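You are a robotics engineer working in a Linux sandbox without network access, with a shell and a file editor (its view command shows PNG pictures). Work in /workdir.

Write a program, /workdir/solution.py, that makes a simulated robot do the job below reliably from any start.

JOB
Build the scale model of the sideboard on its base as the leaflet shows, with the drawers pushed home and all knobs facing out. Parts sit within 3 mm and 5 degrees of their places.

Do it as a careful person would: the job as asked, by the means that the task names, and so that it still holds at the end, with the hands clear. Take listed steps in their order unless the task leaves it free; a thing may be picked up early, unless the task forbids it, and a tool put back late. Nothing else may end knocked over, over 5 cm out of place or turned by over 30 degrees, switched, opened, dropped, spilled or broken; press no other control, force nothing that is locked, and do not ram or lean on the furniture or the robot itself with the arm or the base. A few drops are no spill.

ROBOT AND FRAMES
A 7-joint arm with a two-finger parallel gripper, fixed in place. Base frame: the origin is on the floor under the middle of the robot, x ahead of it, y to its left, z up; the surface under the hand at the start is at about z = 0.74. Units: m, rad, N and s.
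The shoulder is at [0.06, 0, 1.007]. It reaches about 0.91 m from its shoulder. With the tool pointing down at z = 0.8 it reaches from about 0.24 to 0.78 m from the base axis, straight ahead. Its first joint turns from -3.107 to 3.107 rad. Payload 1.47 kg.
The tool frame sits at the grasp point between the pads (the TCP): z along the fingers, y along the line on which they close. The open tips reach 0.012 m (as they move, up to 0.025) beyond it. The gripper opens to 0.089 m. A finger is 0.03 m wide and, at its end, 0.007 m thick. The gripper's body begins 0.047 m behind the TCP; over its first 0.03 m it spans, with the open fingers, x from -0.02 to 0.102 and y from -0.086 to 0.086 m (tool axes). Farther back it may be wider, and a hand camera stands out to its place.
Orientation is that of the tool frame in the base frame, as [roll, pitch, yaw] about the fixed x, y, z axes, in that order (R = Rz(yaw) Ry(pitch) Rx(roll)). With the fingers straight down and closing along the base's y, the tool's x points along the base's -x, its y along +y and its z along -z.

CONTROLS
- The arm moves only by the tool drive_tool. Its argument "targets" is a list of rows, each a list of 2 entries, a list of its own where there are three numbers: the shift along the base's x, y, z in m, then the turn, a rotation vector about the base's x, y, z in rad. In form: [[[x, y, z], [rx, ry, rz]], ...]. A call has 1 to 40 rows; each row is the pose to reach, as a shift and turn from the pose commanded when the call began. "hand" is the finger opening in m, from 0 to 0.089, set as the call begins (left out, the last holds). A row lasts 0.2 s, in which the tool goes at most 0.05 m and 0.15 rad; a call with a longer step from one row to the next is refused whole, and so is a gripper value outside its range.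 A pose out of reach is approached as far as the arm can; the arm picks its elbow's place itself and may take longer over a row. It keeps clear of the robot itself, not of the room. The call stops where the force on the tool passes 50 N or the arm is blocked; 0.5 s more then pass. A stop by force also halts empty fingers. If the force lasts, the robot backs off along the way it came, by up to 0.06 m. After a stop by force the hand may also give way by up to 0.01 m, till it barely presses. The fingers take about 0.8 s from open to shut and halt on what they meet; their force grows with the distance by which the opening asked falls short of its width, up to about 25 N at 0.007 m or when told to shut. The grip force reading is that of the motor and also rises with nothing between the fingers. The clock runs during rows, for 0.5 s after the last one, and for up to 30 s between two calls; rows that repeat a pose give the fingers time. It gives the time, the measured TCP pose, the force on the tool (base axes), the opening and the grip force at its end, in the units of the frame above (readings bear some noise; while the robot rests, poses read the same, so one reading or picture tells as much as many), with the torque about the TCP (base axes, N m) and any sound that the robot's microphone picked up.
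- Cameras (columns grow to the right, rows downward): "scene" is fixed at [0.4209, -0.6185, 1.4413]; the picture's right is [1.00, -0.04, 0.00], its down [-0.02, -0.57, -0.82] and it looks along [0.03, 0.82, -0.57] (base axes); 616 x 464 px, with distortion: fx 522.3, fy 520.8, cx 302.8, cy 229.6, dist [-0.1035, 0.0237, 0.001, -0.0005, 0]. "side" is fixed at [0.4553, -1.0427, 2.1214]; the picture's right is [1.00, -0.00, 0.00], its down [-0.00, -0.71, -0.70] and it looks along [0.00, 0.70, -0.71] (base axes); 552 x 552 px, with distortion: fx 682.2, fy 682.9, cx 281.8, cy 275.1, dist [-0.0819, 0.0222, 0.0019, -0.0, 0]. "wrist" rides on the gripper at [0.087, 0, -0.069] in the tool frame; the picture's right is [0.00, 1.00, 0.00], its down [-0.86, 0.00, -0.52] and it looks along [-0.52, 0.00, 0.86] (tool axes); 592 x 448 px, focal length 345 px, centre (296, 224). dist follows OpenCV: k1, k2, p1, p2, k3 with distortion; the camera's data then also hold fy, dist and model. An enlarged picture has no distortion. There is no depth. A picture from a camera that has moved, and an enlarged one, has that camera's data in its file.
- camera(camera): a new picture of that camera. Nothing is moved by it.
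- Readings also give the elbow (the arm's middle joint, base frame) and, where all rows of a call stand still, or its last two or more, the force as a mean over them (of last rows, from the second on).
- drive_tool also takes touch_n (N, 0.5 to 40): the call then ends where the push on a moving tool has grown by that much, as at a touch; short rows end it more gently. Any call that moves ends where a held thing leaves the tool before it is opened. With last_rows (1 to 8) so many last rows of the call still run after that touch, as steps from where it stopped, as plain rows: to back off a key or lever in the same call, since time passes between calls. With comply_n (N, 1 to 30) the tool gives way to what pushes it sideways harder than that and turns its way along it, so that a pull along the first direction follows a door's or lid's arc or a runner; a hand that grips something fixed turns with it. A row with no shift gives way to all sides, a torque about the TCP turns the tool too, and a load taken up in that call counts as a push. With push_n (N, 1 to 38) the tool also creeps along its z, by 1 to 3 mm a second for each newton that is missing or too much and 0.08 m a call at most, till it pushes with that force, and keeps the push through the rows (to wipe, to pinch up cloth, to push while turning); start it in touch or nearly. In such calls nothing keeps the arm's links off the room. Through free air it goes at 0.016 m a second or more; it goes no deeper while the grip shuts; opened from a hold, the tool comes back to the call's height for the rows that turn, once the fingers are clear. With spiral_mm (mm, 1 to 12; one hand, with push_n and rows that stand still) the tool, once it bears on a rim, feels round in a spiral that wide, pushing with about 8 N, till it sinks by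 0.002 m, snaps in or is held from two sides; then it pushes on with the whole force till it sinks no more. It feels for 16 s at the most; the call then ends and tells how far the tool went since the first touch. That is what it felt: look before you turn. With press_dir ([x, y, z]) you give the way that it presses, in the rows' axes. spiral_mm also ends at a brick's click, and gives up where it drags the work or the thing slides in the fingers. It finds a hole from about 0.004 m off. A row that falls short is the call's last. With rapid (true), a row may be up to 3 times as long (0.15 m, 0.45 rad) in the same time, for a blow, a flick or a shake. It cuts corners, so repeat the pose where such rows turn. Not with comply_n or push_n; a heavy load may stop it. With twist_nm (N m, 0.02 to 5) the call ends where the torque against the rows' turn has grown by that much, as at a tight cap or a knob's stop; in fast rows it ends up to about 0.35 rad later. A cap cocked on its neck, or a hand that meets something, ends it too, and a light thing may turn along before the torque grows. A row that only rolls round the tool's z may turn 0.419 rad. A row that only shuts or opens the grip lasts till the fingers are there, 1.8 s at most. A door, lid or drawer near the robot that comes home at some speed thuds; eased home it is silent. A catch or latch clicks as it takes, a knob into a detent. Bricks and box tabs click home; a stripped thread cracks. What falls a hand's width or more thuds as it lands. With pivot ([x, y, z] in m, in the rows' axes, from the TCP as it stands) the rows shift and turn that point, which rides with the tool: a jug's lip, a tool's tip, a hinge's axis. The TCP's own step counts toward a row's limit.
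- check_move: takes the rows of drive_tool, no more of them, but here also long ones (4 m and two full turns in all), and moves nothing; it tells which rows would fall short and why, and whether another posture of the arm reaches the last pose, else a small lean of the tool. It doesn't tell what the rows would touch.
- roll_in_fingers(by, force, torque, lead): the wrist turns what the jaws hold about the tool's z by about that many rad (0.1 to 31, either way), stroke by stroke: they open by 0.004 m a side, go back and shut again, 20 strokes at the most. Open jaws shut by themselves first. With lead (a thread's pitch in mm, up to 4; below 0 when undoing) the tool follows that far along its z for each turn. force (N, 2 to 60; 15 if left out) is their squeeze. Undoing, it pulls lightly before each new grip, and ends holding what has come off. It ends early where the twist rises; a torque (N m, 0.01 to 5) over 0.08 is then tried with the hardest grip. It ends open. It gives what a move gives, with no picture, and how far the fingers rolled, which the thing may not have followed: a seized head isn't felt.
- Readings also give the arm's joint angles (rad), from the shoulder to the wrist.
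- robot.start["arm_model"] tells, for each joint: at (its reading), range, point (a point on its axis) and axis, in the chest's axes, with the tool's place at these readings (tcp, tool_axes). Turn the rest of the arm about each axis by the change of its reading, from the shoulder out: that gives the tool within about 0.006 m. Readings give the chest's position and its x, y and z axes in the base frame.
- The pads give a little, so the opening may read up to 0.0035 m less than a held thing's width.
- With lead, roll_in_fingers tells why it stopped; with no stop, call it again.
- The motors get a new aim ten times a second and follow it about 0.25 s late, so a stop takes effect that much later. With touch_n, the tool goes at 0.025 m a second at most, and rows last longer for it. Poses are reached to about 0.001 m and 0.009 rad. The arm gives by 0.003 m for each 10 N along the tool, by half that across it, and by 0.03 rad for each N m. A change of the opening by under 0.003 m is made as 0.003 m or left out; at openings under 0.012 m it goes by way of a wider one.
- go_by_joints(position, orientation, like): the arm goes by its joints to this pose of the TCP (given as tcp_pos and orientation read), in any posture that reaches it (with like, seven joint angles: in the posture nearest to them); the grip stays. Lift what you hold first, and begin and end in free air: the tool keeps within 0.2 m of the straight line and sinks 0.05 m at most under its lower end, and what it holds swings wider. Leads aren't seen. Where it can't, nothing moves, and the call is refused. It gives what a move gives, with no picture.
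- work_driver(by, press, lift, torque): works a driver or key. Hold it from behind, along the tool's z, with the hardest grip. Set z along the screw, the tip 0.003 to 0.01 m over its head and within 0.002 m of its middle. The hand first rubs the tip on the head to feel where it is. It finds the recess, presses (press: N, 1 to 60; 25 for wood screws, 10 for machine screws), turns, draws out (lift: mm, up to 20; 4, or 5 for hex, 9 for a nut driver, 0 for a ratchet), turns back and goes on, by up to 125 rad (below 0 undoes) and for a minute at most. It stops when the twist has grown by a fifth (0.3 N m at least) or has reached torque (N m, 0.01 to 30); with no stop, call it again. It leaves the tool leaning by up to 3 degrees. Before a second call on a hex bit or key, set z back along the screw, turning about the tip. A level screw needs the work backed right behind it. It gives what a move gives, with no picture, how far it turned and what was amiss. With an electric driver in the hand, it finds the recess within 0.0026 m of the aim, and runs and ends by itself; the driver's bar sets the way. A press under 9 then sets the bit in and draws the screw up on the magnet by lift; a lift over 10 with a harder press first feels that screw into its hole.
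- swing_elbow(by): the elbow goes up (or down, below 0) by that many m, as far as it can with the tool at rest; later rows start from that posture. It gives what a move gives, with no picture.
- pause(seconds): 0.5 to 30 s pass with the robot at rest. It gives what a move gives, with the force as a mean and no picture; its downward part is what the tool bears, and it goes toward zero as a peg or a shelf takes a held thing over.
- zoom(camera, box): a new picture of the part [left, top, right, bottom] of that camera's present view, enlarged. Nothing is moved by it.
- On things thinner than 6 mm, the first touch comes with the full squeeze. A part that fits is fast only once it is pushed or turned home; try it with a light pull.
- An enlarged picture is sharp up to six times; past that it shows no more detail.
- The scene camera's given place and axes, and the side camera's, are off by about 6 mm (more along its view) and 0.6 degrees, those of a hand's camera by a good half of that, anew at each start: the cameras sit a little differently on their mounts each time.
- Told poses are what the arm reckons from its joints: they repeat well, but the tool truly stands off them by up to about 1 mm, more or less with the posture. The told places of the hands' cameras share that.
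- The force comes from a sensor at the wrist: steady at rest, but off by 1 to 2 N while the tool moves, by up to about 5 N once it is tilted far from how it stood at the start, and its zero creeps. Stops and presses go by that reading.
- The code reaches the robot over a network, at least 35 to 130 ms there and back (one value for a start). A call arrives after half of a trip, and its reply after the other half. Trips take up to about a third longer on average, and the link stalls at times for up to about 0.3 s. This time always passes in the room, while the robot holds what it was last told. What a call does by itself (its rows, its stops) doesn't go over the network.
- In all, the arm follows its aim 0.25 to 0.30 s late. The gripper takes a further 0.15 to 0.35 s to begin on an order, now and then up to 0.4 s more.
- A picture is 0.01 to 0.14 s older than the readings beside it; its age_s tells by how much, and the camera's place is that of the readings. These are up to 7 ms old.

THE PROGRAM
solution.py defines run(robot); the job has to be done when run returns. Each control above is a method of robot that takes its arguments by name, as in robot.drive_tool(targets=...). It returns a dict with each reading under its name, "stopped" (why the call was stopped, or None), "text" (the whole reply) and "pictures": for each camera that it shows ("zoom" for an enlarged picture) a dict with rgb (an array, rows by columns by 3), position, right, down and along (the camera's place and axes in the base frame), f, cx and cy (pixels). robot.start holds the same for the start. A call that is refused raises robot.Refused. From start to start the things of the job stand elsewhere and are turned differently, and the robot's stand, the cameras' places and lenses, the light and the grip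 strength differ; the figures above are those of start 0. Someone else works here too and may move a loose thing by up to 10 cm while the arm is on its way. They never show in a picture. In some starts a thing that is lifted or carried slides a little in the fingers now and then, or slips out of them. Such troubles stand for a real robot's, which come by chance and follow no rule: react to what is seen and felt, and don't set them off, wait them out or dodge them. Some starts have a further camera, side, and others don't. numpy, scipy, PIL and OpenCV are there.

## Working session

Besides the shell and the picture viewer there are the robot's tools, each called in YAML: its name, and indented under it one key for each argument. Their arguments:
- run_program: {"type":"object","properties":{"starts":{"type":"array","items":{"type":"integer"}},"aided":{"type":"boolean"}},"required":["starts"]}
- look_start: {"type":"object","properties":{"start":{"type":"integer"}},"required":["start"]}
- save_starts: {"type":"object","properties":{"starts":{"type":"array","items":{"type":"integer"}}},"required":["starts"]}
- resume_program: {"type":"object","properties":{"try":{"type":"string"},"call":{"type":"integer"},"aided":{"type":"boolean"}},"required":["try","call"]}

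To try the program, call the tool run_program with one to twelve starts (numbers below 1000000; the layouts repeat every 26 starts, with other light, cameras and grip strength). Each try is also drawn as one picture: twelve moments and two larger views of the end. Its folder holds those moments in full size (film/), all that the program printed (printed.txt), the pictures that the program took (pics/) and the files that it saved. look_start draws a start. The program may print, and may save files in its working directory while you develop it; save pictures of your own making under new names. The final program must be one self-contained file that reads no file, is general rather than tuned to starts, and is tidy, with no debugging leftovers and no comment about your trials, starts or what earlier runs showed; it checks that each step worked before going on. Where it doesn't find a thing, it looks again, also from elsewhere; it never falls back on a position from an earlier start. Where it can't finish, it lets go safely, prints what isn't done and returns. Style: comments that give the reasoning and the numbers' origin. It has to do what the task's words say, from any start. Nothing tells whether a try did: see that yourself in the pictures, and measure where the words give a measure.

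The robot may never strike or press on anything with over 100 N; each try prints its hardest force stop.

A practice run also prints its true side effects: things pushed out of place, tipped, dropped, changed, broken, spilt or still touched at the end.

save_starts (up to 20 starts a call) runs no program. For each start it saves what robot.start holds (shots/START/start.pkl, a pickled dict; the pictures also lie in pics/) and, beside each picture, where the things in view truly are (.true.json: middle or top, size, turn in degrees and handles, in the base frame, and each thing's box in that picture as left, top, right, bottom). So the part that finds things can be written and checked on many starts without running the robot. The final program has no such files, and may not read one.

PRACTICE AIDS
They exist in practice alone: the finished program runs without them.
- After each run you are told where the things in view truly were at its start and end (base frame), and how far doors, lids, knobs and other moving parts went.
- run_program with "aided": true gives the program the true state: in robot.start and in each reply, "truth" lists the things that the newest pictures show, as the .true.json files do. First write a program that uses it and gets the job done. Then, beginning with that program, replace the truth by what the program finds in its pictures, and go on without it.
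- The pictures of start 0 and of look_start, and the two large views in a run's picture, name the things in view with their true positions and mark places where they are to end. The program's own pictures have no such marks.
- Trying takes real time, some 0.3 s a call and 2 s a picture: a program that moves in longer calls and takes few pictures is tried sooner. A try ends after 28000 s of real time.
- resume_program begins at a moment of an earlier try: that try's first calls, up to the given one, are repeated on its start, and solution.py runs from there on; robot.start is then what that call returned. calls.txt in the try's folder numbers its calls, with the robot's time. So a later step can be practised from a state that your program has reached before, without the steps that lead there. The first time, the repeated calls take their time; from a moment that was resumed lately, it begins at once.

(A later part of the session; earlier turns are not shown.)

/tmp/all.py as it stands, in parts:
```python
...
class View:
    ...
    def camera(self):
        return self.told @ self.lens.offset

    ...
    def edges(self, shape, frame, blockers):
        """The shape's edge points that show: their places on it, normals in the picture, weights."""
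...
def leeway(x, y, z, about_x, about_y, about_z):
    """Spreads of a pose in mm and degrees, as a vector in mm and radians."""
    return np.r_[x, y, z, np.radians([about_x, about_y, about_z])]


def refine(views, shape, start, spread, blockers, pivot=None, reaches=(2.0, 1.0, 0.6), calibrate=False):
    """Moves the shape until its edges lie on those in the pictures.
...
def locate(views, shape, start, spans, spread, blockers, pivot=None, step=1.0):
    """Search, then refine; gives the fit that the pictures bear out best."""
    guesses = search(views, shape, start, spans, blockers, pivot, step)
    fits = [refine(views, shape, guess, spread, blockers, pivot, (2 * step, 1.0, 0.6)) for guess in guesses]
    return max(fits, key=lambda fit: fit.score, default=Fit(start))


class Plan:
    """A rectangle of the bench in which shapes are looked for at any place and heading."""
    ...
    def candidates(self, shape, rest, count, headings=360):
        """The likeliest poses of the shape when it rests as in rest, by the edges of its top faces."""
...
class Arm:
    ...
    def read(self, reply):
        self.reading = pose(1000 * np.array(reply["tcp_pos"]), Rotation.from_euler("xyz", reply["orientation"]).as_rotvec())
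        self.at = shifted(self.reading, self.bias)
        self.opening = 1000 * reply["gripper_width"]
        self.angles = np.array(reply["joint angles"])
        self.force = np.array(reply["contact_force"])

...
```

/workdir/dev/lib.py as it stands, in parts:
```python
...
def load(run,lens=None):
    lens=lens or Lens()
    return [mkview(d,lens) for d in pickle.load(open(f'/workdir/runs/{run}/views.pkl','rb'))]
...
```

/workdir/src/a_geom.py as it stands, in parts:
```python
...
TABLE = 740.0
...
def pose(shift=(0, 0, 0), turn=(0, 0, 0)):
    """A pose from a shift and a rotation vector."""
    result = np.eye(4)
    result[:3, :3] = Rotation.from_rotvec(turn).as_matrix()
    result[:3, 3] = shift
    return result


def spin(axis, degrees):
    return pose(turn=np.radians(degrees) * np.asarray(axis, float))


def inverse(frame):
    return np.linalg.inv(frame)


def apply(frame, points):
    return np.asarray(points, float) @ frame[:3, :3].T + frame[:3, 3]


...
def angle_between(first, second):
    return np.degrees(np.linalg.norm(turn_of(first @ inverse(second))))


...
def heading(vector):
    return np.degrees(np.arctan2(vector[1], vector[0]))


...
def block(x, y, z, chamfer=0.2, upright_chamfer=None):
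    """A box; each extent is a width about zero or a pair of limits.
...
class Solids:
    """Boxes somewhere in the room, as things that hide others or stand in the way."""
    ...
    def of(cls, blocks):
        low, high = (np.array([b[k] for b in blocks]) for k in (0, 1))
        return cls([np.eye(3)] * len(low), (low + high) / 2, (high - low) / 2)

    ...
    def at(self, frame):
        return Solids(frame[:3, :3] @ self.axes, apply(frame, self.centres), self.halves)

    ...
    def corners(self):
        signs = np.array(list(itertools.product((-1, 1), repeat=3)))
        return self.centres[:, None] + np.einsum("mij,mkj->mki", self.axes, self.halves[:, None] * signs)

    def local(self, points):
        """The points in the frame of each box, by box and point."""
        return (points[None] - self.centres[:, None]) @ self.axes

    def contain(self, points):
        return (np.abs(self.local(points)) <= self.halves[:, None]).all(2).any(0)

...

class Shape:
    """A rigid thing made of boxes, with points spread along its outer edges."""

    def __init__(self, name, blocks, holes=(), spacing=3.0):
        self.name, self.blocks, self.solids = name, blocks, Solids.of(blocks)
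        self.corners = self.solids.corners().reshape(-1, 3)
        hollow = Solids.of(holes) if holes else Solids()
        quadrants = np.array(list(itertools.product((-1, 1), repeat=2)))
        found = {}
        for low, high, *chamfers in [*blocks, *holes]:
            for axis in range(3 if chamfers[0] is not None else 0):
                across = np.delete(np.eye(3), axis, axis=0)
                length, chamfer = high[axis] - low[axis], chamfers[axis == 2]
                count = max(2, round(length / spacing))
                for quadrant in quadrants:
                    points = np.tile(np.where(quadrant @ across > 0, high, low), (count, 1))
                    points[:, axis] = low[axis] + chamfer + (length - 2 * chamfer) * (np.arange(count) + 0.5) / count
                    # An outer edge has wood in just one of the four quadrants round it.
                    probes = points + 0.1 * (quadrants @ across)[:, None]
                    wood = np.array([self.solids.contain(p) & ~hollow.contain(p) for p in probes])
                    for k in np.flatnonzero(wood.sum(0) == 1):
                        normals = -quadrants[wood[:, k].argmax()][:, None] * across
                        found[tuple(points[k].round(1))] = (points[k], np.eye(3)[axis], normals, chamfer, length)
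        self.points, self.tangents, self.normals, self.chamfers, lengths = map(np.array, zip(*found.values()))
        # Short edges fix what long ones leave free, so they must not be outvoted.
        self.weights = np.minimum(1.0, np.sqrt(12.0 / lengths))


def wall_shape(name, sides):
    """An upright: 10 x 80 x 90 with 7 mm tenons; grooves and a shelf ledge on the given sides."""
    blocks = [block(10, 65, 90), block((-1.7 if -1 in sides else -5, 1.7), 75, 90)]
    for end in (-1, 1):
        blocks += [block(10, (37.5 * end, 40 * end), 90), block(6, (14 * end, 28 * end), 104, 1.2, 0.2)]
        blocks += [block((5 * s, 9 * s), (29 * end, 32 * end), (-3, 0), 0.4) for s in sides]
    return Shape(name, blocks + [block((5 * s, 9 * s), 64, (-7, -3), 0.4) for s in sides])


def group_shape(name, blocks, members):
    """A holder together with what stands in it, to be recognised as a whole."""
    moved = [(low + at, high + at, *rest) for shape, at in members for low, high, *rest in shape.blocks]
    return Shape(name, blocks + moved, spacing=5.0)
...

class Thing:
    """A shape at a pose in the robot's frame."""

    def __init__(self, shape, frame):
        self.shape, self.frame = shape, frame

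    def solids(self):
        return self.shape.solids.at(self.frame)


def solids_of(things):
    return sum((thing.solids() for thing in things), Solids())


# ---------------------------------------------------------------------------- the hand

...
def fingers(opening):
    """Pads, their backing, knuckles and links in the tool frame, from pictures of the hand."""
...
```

View /workdir/v/a.png

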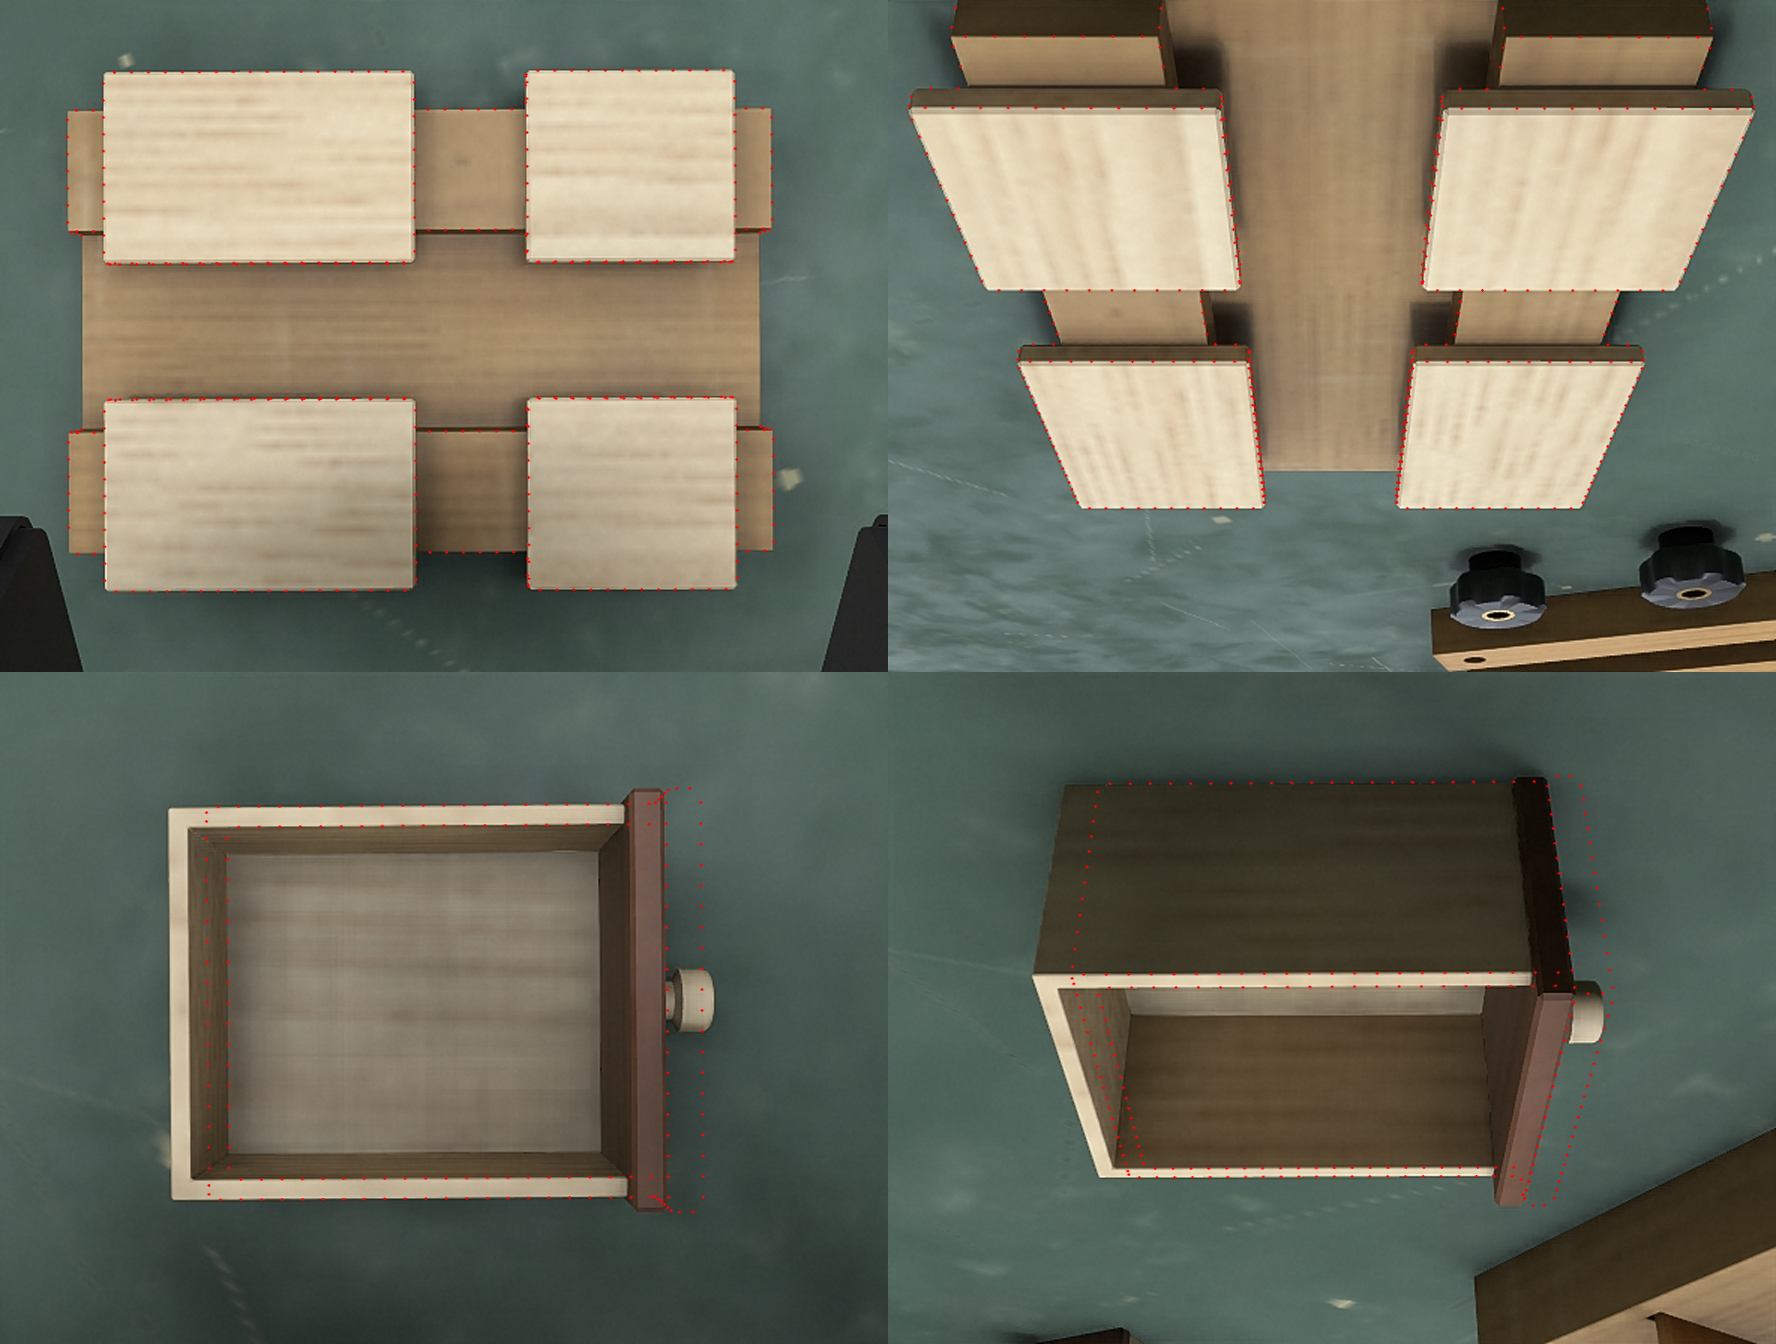

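```bash
cd /workdir && python3 - <<'EOF'
import re
s=open('src/a_geom.py').read()
old=s[s.index('class Shape:'):s.index('def wall_shape')]
new='''class Shape:
    """A rigid thing made of boxes, with points spread along its outer edges.

    Holes are sunk into it and marks are painted on it; both only add edges.
    """

    def __init__(self, blocks, holes=(), marks=(), spacing=3.0):
        self.solids = Solids.of(blocks)
        filled, hollow = Solids.of([*blocks, *marks]), Solids.of(holes)
        quadrants = np.array(list(itertools.product((-1, 1), repeat=2)))
        found = {}
        for low, high, *chamfers in [*blocks, *holes, *marks]:
            for axis in range(3 if chamfers[0] is not None else 0):
                across = np.delete(np.eye(3), axis, axis=0)
                length, chamfer = high[axis] - low[axis], chamfers[axis == 2]
                count = max(2, round(length / spacing))
                for quadrant in quadrants if length > 0.5 else ():
                    points = np.tile(np.where(quadrant @ across > 0, high, low), (count, 1))
                    points[:, axis] = low[axis] + chamfer + (length - 2 * chamfer) * (np.arange(count) + 0.5) / count
                    # An outer edge has wood in just one of the four quadrants round it.
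                    probes = points + 0.1 * (quadrants @ across)[:, None]
                    wood = np.array([filled.contain(p) & ~hollow.contain(p) for p in probes])
                    for k in np.flatnonzero(wood.sum(0) == 1):
                        normals = -quadrants[wood[:, k].argmax()][:, None] * across
                        found[tuple(points[k].round(1))] = (points[k], np.eye(3)[axis], normals, chamfer, length)
        self.points, self.tangents, self.normals, self.chamfers, lengths = map(np.array, zip(*found.values()))
        # Short edges fix what long ones leave free, so they must not be outvoted.
        self.weights = np.minimum(1.0, np.sqrt(12.0 / lengths))

    @classmethod
    def joined(cls, members):
        """Several shapes, each with its pose, to be fitted as one."""
        whole = cls.__new__(cls)
        whole.solids = sum((shape.solids.at(frame) for shape, frame in members), Solids())
        whole.points = np.concatenate([apply(frame, shape.points) for shape, frame in members])
        whole.tangents = np.concatenate([shape.tangents @ frame[:3, :3].T for shape, frame in members])
        whole.normals = np.concatenate([shape.normals @ frame[:3, :3].T for shape, frame in members])
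        whole.chamfers = np.concatenate([shape.chamfers for shape, _ in members])
        whole.weights = np.concatenate([shape.weights for shape, _ in members])
        return whole


'''
s=s.replace(old,new)
old=s[s.index('def wall_shape'):s.index('# ---------------------------------------------------------------------------- the hand')]
new='''class Thing:
    """A shape at a pose in the robot's frame."""

    def __init__(self, shape, frame):
        self.shape, self.frame = shape, frame

    def solids(self):
        return self.shape.solids.at(self.frame)


def solids_of(things):
    return sum((thing.solids() for thing in things), Solids())


'''
s=s.replace(old,new)
s=s.replace('''        low, high = (np.array([b[k] for b in blocks]) for k in (0, 1))
''','''        low, high = (np.array([b[k] for b in blocks]) for k in (0, 1))
''')
s=s.replace('''        return self.centres[:, None] + np.einsum("mij,mkj->mki", self.axes, self.halves[:, None] * signs)
''','''        return self.centres[:, None] + np.einsum("mij,mkj->mki", self.axes, self.halves[:, None] * signs)

    def span(self, direction):
        """The least and the greatest coordinate along a direction."""
        along = self.corners() @ direction
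        return along.min(), along.max()
''')
open('src/a_geom.py','w').write(s)
EOF
cat > src/d_kit.py <<'EOF'
# ---------------------------------------------------------------------------- the kit
# Sizes were measured in rectified close-ups of the hand camera. Each part has the model's
# axes, as it stands in the model, and its origin in the middle of its main body.

class Handle:
    """Where a part can be pinched: a box whose faces across the given axis meet the pads.

    The tips go down to the box's lower side. gap is what the fingers open by, on each side.
    """

    def __init__(self, box, axis, gap, cost=0.0, rolls=(0,)):
        self.centre, self.halves = (box[0] + box[1]) / 2, (box[1] - box[0]) / 2
        self.axis, self.width = axis, 2 * self.halves @ axis
        self.opening, self.cost, self.rolls = min(self.width + 2 * gap, 89.0), cost, rolls


class Kind:
    """A sort of part. alike lists the axes about which half a turn leaves it the same."""

    def __init__(self, name, shape, alike, handles):
        self.name, self.shape, self.handles = name, shape, handles
        self.alike = [np.eye(4)] + [spin(axis, 180) for axis in alike]

    def nearest(self, frame, other):
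        """The pose, among those that look the same as frame, that is turned least from other."""
        return min((frame @ turn for turn in self.alike), key=lambda turned: angle_between(turned, other))


def wall_kind(name, sides):
    """An upright, 10 x 80 x 90 with 7 mm tenons; grooves and a shelf ledge on the given sides."""
    blocks = [block(10, 65, 90), block((-1.7 if -1 in sides else -5, 1.7), 75, 90)]
    blocks += [block((5 * s, 9 * s), 64, (-7, -3), 0.4) for s in sides]
    for end in (-1, 1):
        blocks += [block(10, (37.5 * end, 40 * end), 90), block(6, (14 * end, 28 * end), 104, 1.2, 0.2)]
        blocks += [block((5 * s, 9 * s), (29 * end, 32 * end), (-3, 0), 0.4) for s in sides]
    return Kind(name, Shape(blocks), [Z] * (len(sides) - 1), [Handle(block(10, 0, (23, 45)), X, 7)])


def shelf_kind(name, length):
    # On the tray the tips pass below the shelf, and there is room to lean the fingers.
    handles = [Handle(block((x, x), 56, 14), Y, 6, 1.5 * (x != 0), (0, -12, 12)) for x in (0, 18 - length / 2, length / 2 - 18)]
    return Kind(name, Shape([block(length, 56, 6, 0.8)]), (X, Y, Z), handles)


def board_kind(name, length):
    handles = [Handle(block(0, 4, (28.5 * s, 44.5 * s)), Y, 6, 0, (0, -4, 4)) for s in (-1, 1)]
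    return Kind(name, Shape([block(length, 4, 89, 0.8)]), (X, Y, Z), handles)


END, DIVIDER = wall_kind("end", (1,)), wall_kind("divider", (-1, 1))
WIDE_SHELF, NARROW_SHELF = shelf_kind("wide shelf", 91), shelf_kind("narrow shelf", 61)
WIDE_BOARD, NARROW_BOARD = board_kind("wide backboard", 98), board_kind("narrow backboard", 68)
# A door is taken beside its knob; it has five dark slats on both faces.
DOOR = Kind("door", Shape([block(98, 4, 89, 0.8), block(7.5, (-10, -4), (34.5, 40.5))],
                          marks=[block((x - 3.8, x + 3.8), 4.3, 62, 0.0) for x in range(-30, 31, 15)]), (),
            [Handle(block((x, x), 4, (28.5, 44.5)), Y, 6, 0, (0, -4, 4)) for x in (-23, 23)])
# Only the front, above the knob, can be held while a drawer goes in. The other handles fetch it.
DRAWER = Kind("drawer", Shape([block(61, (-36, -31), 41, 0.6), block(9.5, (-46, -36), 9.5, None),
                               block((-29, -26), (-31, 36), (-20.5, 15.5)), block((26, 29), (-31, 36), (-20.5, 15.5)),
                               block(52, (33, 36), (-20.5, 15.5)), block(52, (-31, 33), (-20.5, -17.5))]), (),
              [Handle(block(0, (-36, -31), (8.5, 20.5)), Y, 6), Handle(block(58, (12, 12), (-10, 15.5)), X, 8, 0.5),
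               Handle(block((-29, -26), 0, (0, 15.5)), X, 7, 1), Handle(block((26, 29), 0, (0, 15.5)), X, 7, 1),
               Handle(block(0, (33, 36), (0, 15.5)), Y, 7, 1)])
# No finger fits between the two planks, so the second one is held by its upper 4 mm only.
PLANK = Kind("top plank", Shape([block(370, 41.6, 11)]), (Z,),
             [Handle(block(0, 41.6, (-4, 5.5)), Y, 6), Handle(block(0, 41.6, (1.5, 5.5)), Y, 6, 1)])

WALL_X = np.array([-174.0, -72.0, 0.0, 72.0, 174.0])
BAY_X = (WALL_X[1:] + WALL_X[:-1]) / 2
BASE_TOP = TABLE + 32.0
BASE = Shape([block(364, 80, (-11, 0)), block(320, 106, (-32, -17), None)],
             [block((x - 3.25, x + 3.25), (13.75 * s, 28.25 * s), (-8, 0)) for x in WALL_X for s in (-1, 1)])


class Place:
    """Where a part of a kind belongs, and the straight way on which it gets there.

    stroke is the length of that way from where the part first could touch the model. A part
    may be let go short of home by one of the given lengths, to be pushed the rest of the way.
    """

    def __init__(self, kind, frame, way, stroke, shorts=(0.0,)):
        self.kind, self.frame, self.way, self.stroke, self.shorts = kind, frame, way, stroke, shorts


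# The leaflet's steps 2 to 8; the base of step 1 is already on its jig. Walls sink by their
# 7 mm tenons, shelves rest on ledges 42 mm up, and the backboards stop the drawers.
BAY_KINDS = list(zip(BAY_X, (WIDE_SHELF, NARROW_SHELF, NARROW_SHELF, WIDE_SHELF),
                     (WIDE_BOARD, NARROW_BOARD, NARROW_BOARD, WIDE_BOARD)))
STEPS = [
    [Place(END, pose((WALL_X[k], 0, 45)) @ spin(Z, turn), -Z, 7) for k, turn in ((4, 180), (0, 0))],
    [Place(DIVIDER, pose((x, 0, 45)), -Z, 7) for x in WALL_X[3:0:-1]],
    [Place(shelf, pose((x, 0, 45)), -Z, 48) for x, shelf, _ in BAY_KINDS],
    [Place(board, pose((x, 35, 44.5)), -Z, 90) for x, _, board in BAY_KINDS],
    [Place(DRAWER, pose((BAY_X[k], -3, z + 20.5)), Y, 73, (0, 12)) for k, z in ((1, 0), (2, 0), (1, 48))],
    [Place(DOOR, pose((BAY_X[k], -35, 44.5)), -Z, 90) for k in (0, 3)],
    [Place(PLANK, pose((0, y, 95.5)), -Z, 7, (0, 4.7)) for y in (21, -21)],
]


class Holder:
    """A rack or tray with its origin on the bench top; each spot may hold one of its kinds."""

    def __init__(self, name, blocks, spots, kinds, outlines):
        self.name, self.shape, self.kinds = name, Shape(blocks, spacing=5.0), kinds
        self.spots = [pose(spot) for spot in spots]
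        self.full = Shape.joined([(self.shape, np.eye(4)), *zip(outlines, self.spots)])


# Parts stand 8 mm above the bench in the racks' slots; the shelves lie on two rails.
WALL_RACK = Holder("rack of uprights", [block(222, 100, (0, 24.5))], [(46 * k, 0, 60) for k in range(-2, 3)],
                   [END] * 2 + [DIVIDER] * 3, [Shape([block(10, 80, 90)], spacing=5.0)] * 5)
BOARD_RACK = Holder("rack of boards", [block(116, 218, (0, 25))], [(0, 38 * k - 95, 52.5) for k in range(6)],
                    [DOOR, NARROW_BOARD, WIDE_BOARD] * 2,
                    [Shape([block(length, 4, 89, 0.8)], spacing=5.0) for length in (98, 98, 68, 68, 98, 98)])
TRAY = Holder("tray", [block(208, 132, (0, 4), None), block(210, (-66, -30), (4, 18)), block(210, (30, 66), (4, 18))],
              [(x, y, 21) for x in (-47, 62) for y in (-48, 48)], [WIDE_SHELF, NARROW_SHELF] * 2,
              [WIDE_SHELF.shape] * 2 + [NARROW_SHELF.shape] * 2)
# The leaflet leans back by 30 degrees from its lower edge; the second box is its prop.
LEAFLET = Shape.joined([(Shape([block(422, (0, 3), (2, 304))], spacing=8.0), spin(X, -30))])
LEAFLET.solids += Solids.of([block(422, (60, 170), (0, 100))])
EOF
cat > dev/t7.py <<'EOF'
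from dev.lib import *
for s in [int(a) for a in sys.argv[1:]]:
    V=load(f'007_start{s}')
    plan=Plan(V,np.eye(4),(200,700),(-300,600))
    c=plan.candidates(BASE,pose((0,0,BASE_TOP)),3,180)
    fit=max([refine(V,BASE,f,leeway(8,8,3,0.3,0.3,2),Solids(),reaches=(6,3,2)) for f in c],key=lambda f:f.score)
    B=pose((*fit.frame[:2,3],BASE_TOP))@spin(Z,heading(fit.frame[:3,0]))
    if B[:2,1]@B[:2,3]<0: B=B@spin(Z,180)
    fit=refine(V,BASE,B,leeway(8,8,0.3,0.05,0.05,2),Solids(),reaches=(6,4,3,2,1.5),calibrate=True); B=fit.frame
    t=time.time()
    fits=[locate(V,LEAFLET,B@pose((x,y,-32)),leeway(80,80,0,0,0,20),leeway(8,8,1,.5,.5,3),Solids(),step=5.0) for x in (-160,0,160) for y in (200,350)]
    fits.sort(key=lambda f:-f.shown*(f.score-.3))
    print(s,round(time.time()-t,1),' '.join('%s %.2f %d;'%(np.r_[(inverse(B)@f.frame)[:2,3],heading((inverse(B)@f.frame)[:3,0])].round().astype(int),f.score,f.shown) for f in fits[:4]))
EOF
python3 -m dev.t7 0 1 2 3 4 5 6 7 8 9 11
```

```text
0 2.1 [ 63 193  -2] 0.84 66; [ 63 193  -2] 0.84 66; [-146  200   -2] 0.57 52; [115 278  -4] 0.45 49;
1 1.7 [  0 213   0] 0.76 56; [-80 213   0] 0.52 44; [215 219   2] 0.47 42; [191 420   0] 0.68 18;
2 1.9 [-28 198   3] 0.61 70; [ 81 204   3] 0.57 53; [ -7 247   2] 0.52 61; [-47 201   3] 0.47 69;
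3 2.8 [ 55 220   4] 0.60 84; [168 228   4] 0.64 70; [-89 210   4] 0.43 96; [ 60 269   5] 0.49 62;
4 2.0 [-32 230  -1] 0.98 48; [178 226  -2] 0.54 41; [-20 254  -2] 0.49 44; [-182  440    0] 0.56 31;
5 2.9 [-113  189   10] 0.76 99; [-79 195  11] 0.49 99; [ 96 228  11] 0.50 75; [191 423   0] 0.65 28;
6 2.1 [-29 228  -2] 0.70 64; [-18 252  -3] 0.54 61; [185 222  -2] 0.60 43; [-74 230  -2] 0.48 61;
7 1.9 [101 159   7] 0.83 71; [ 98 180  14] 0.52 62; [-111  134    7] 0.40 96; [-180  442    0] 0.53 31;
8 2.1 [108 188   8] 0.96 56; [108 192   8] 0.86 56; [-99 159   8] 0.51 87; [ 95 334   8] 0.62 38;
9 2.1 [-93 199  -7] 0.78 64; [-93 199  -7] 0.77 64; [123 184  -3] 0.44 52; [203 422   0] 0.64 19;
11 2.9 [ 71 131 -17] 0.75 107; [ 74 131 -16] 0.59 108; [-231  422    0] 0.47 42; [197 421   0] 0.53 29;
```

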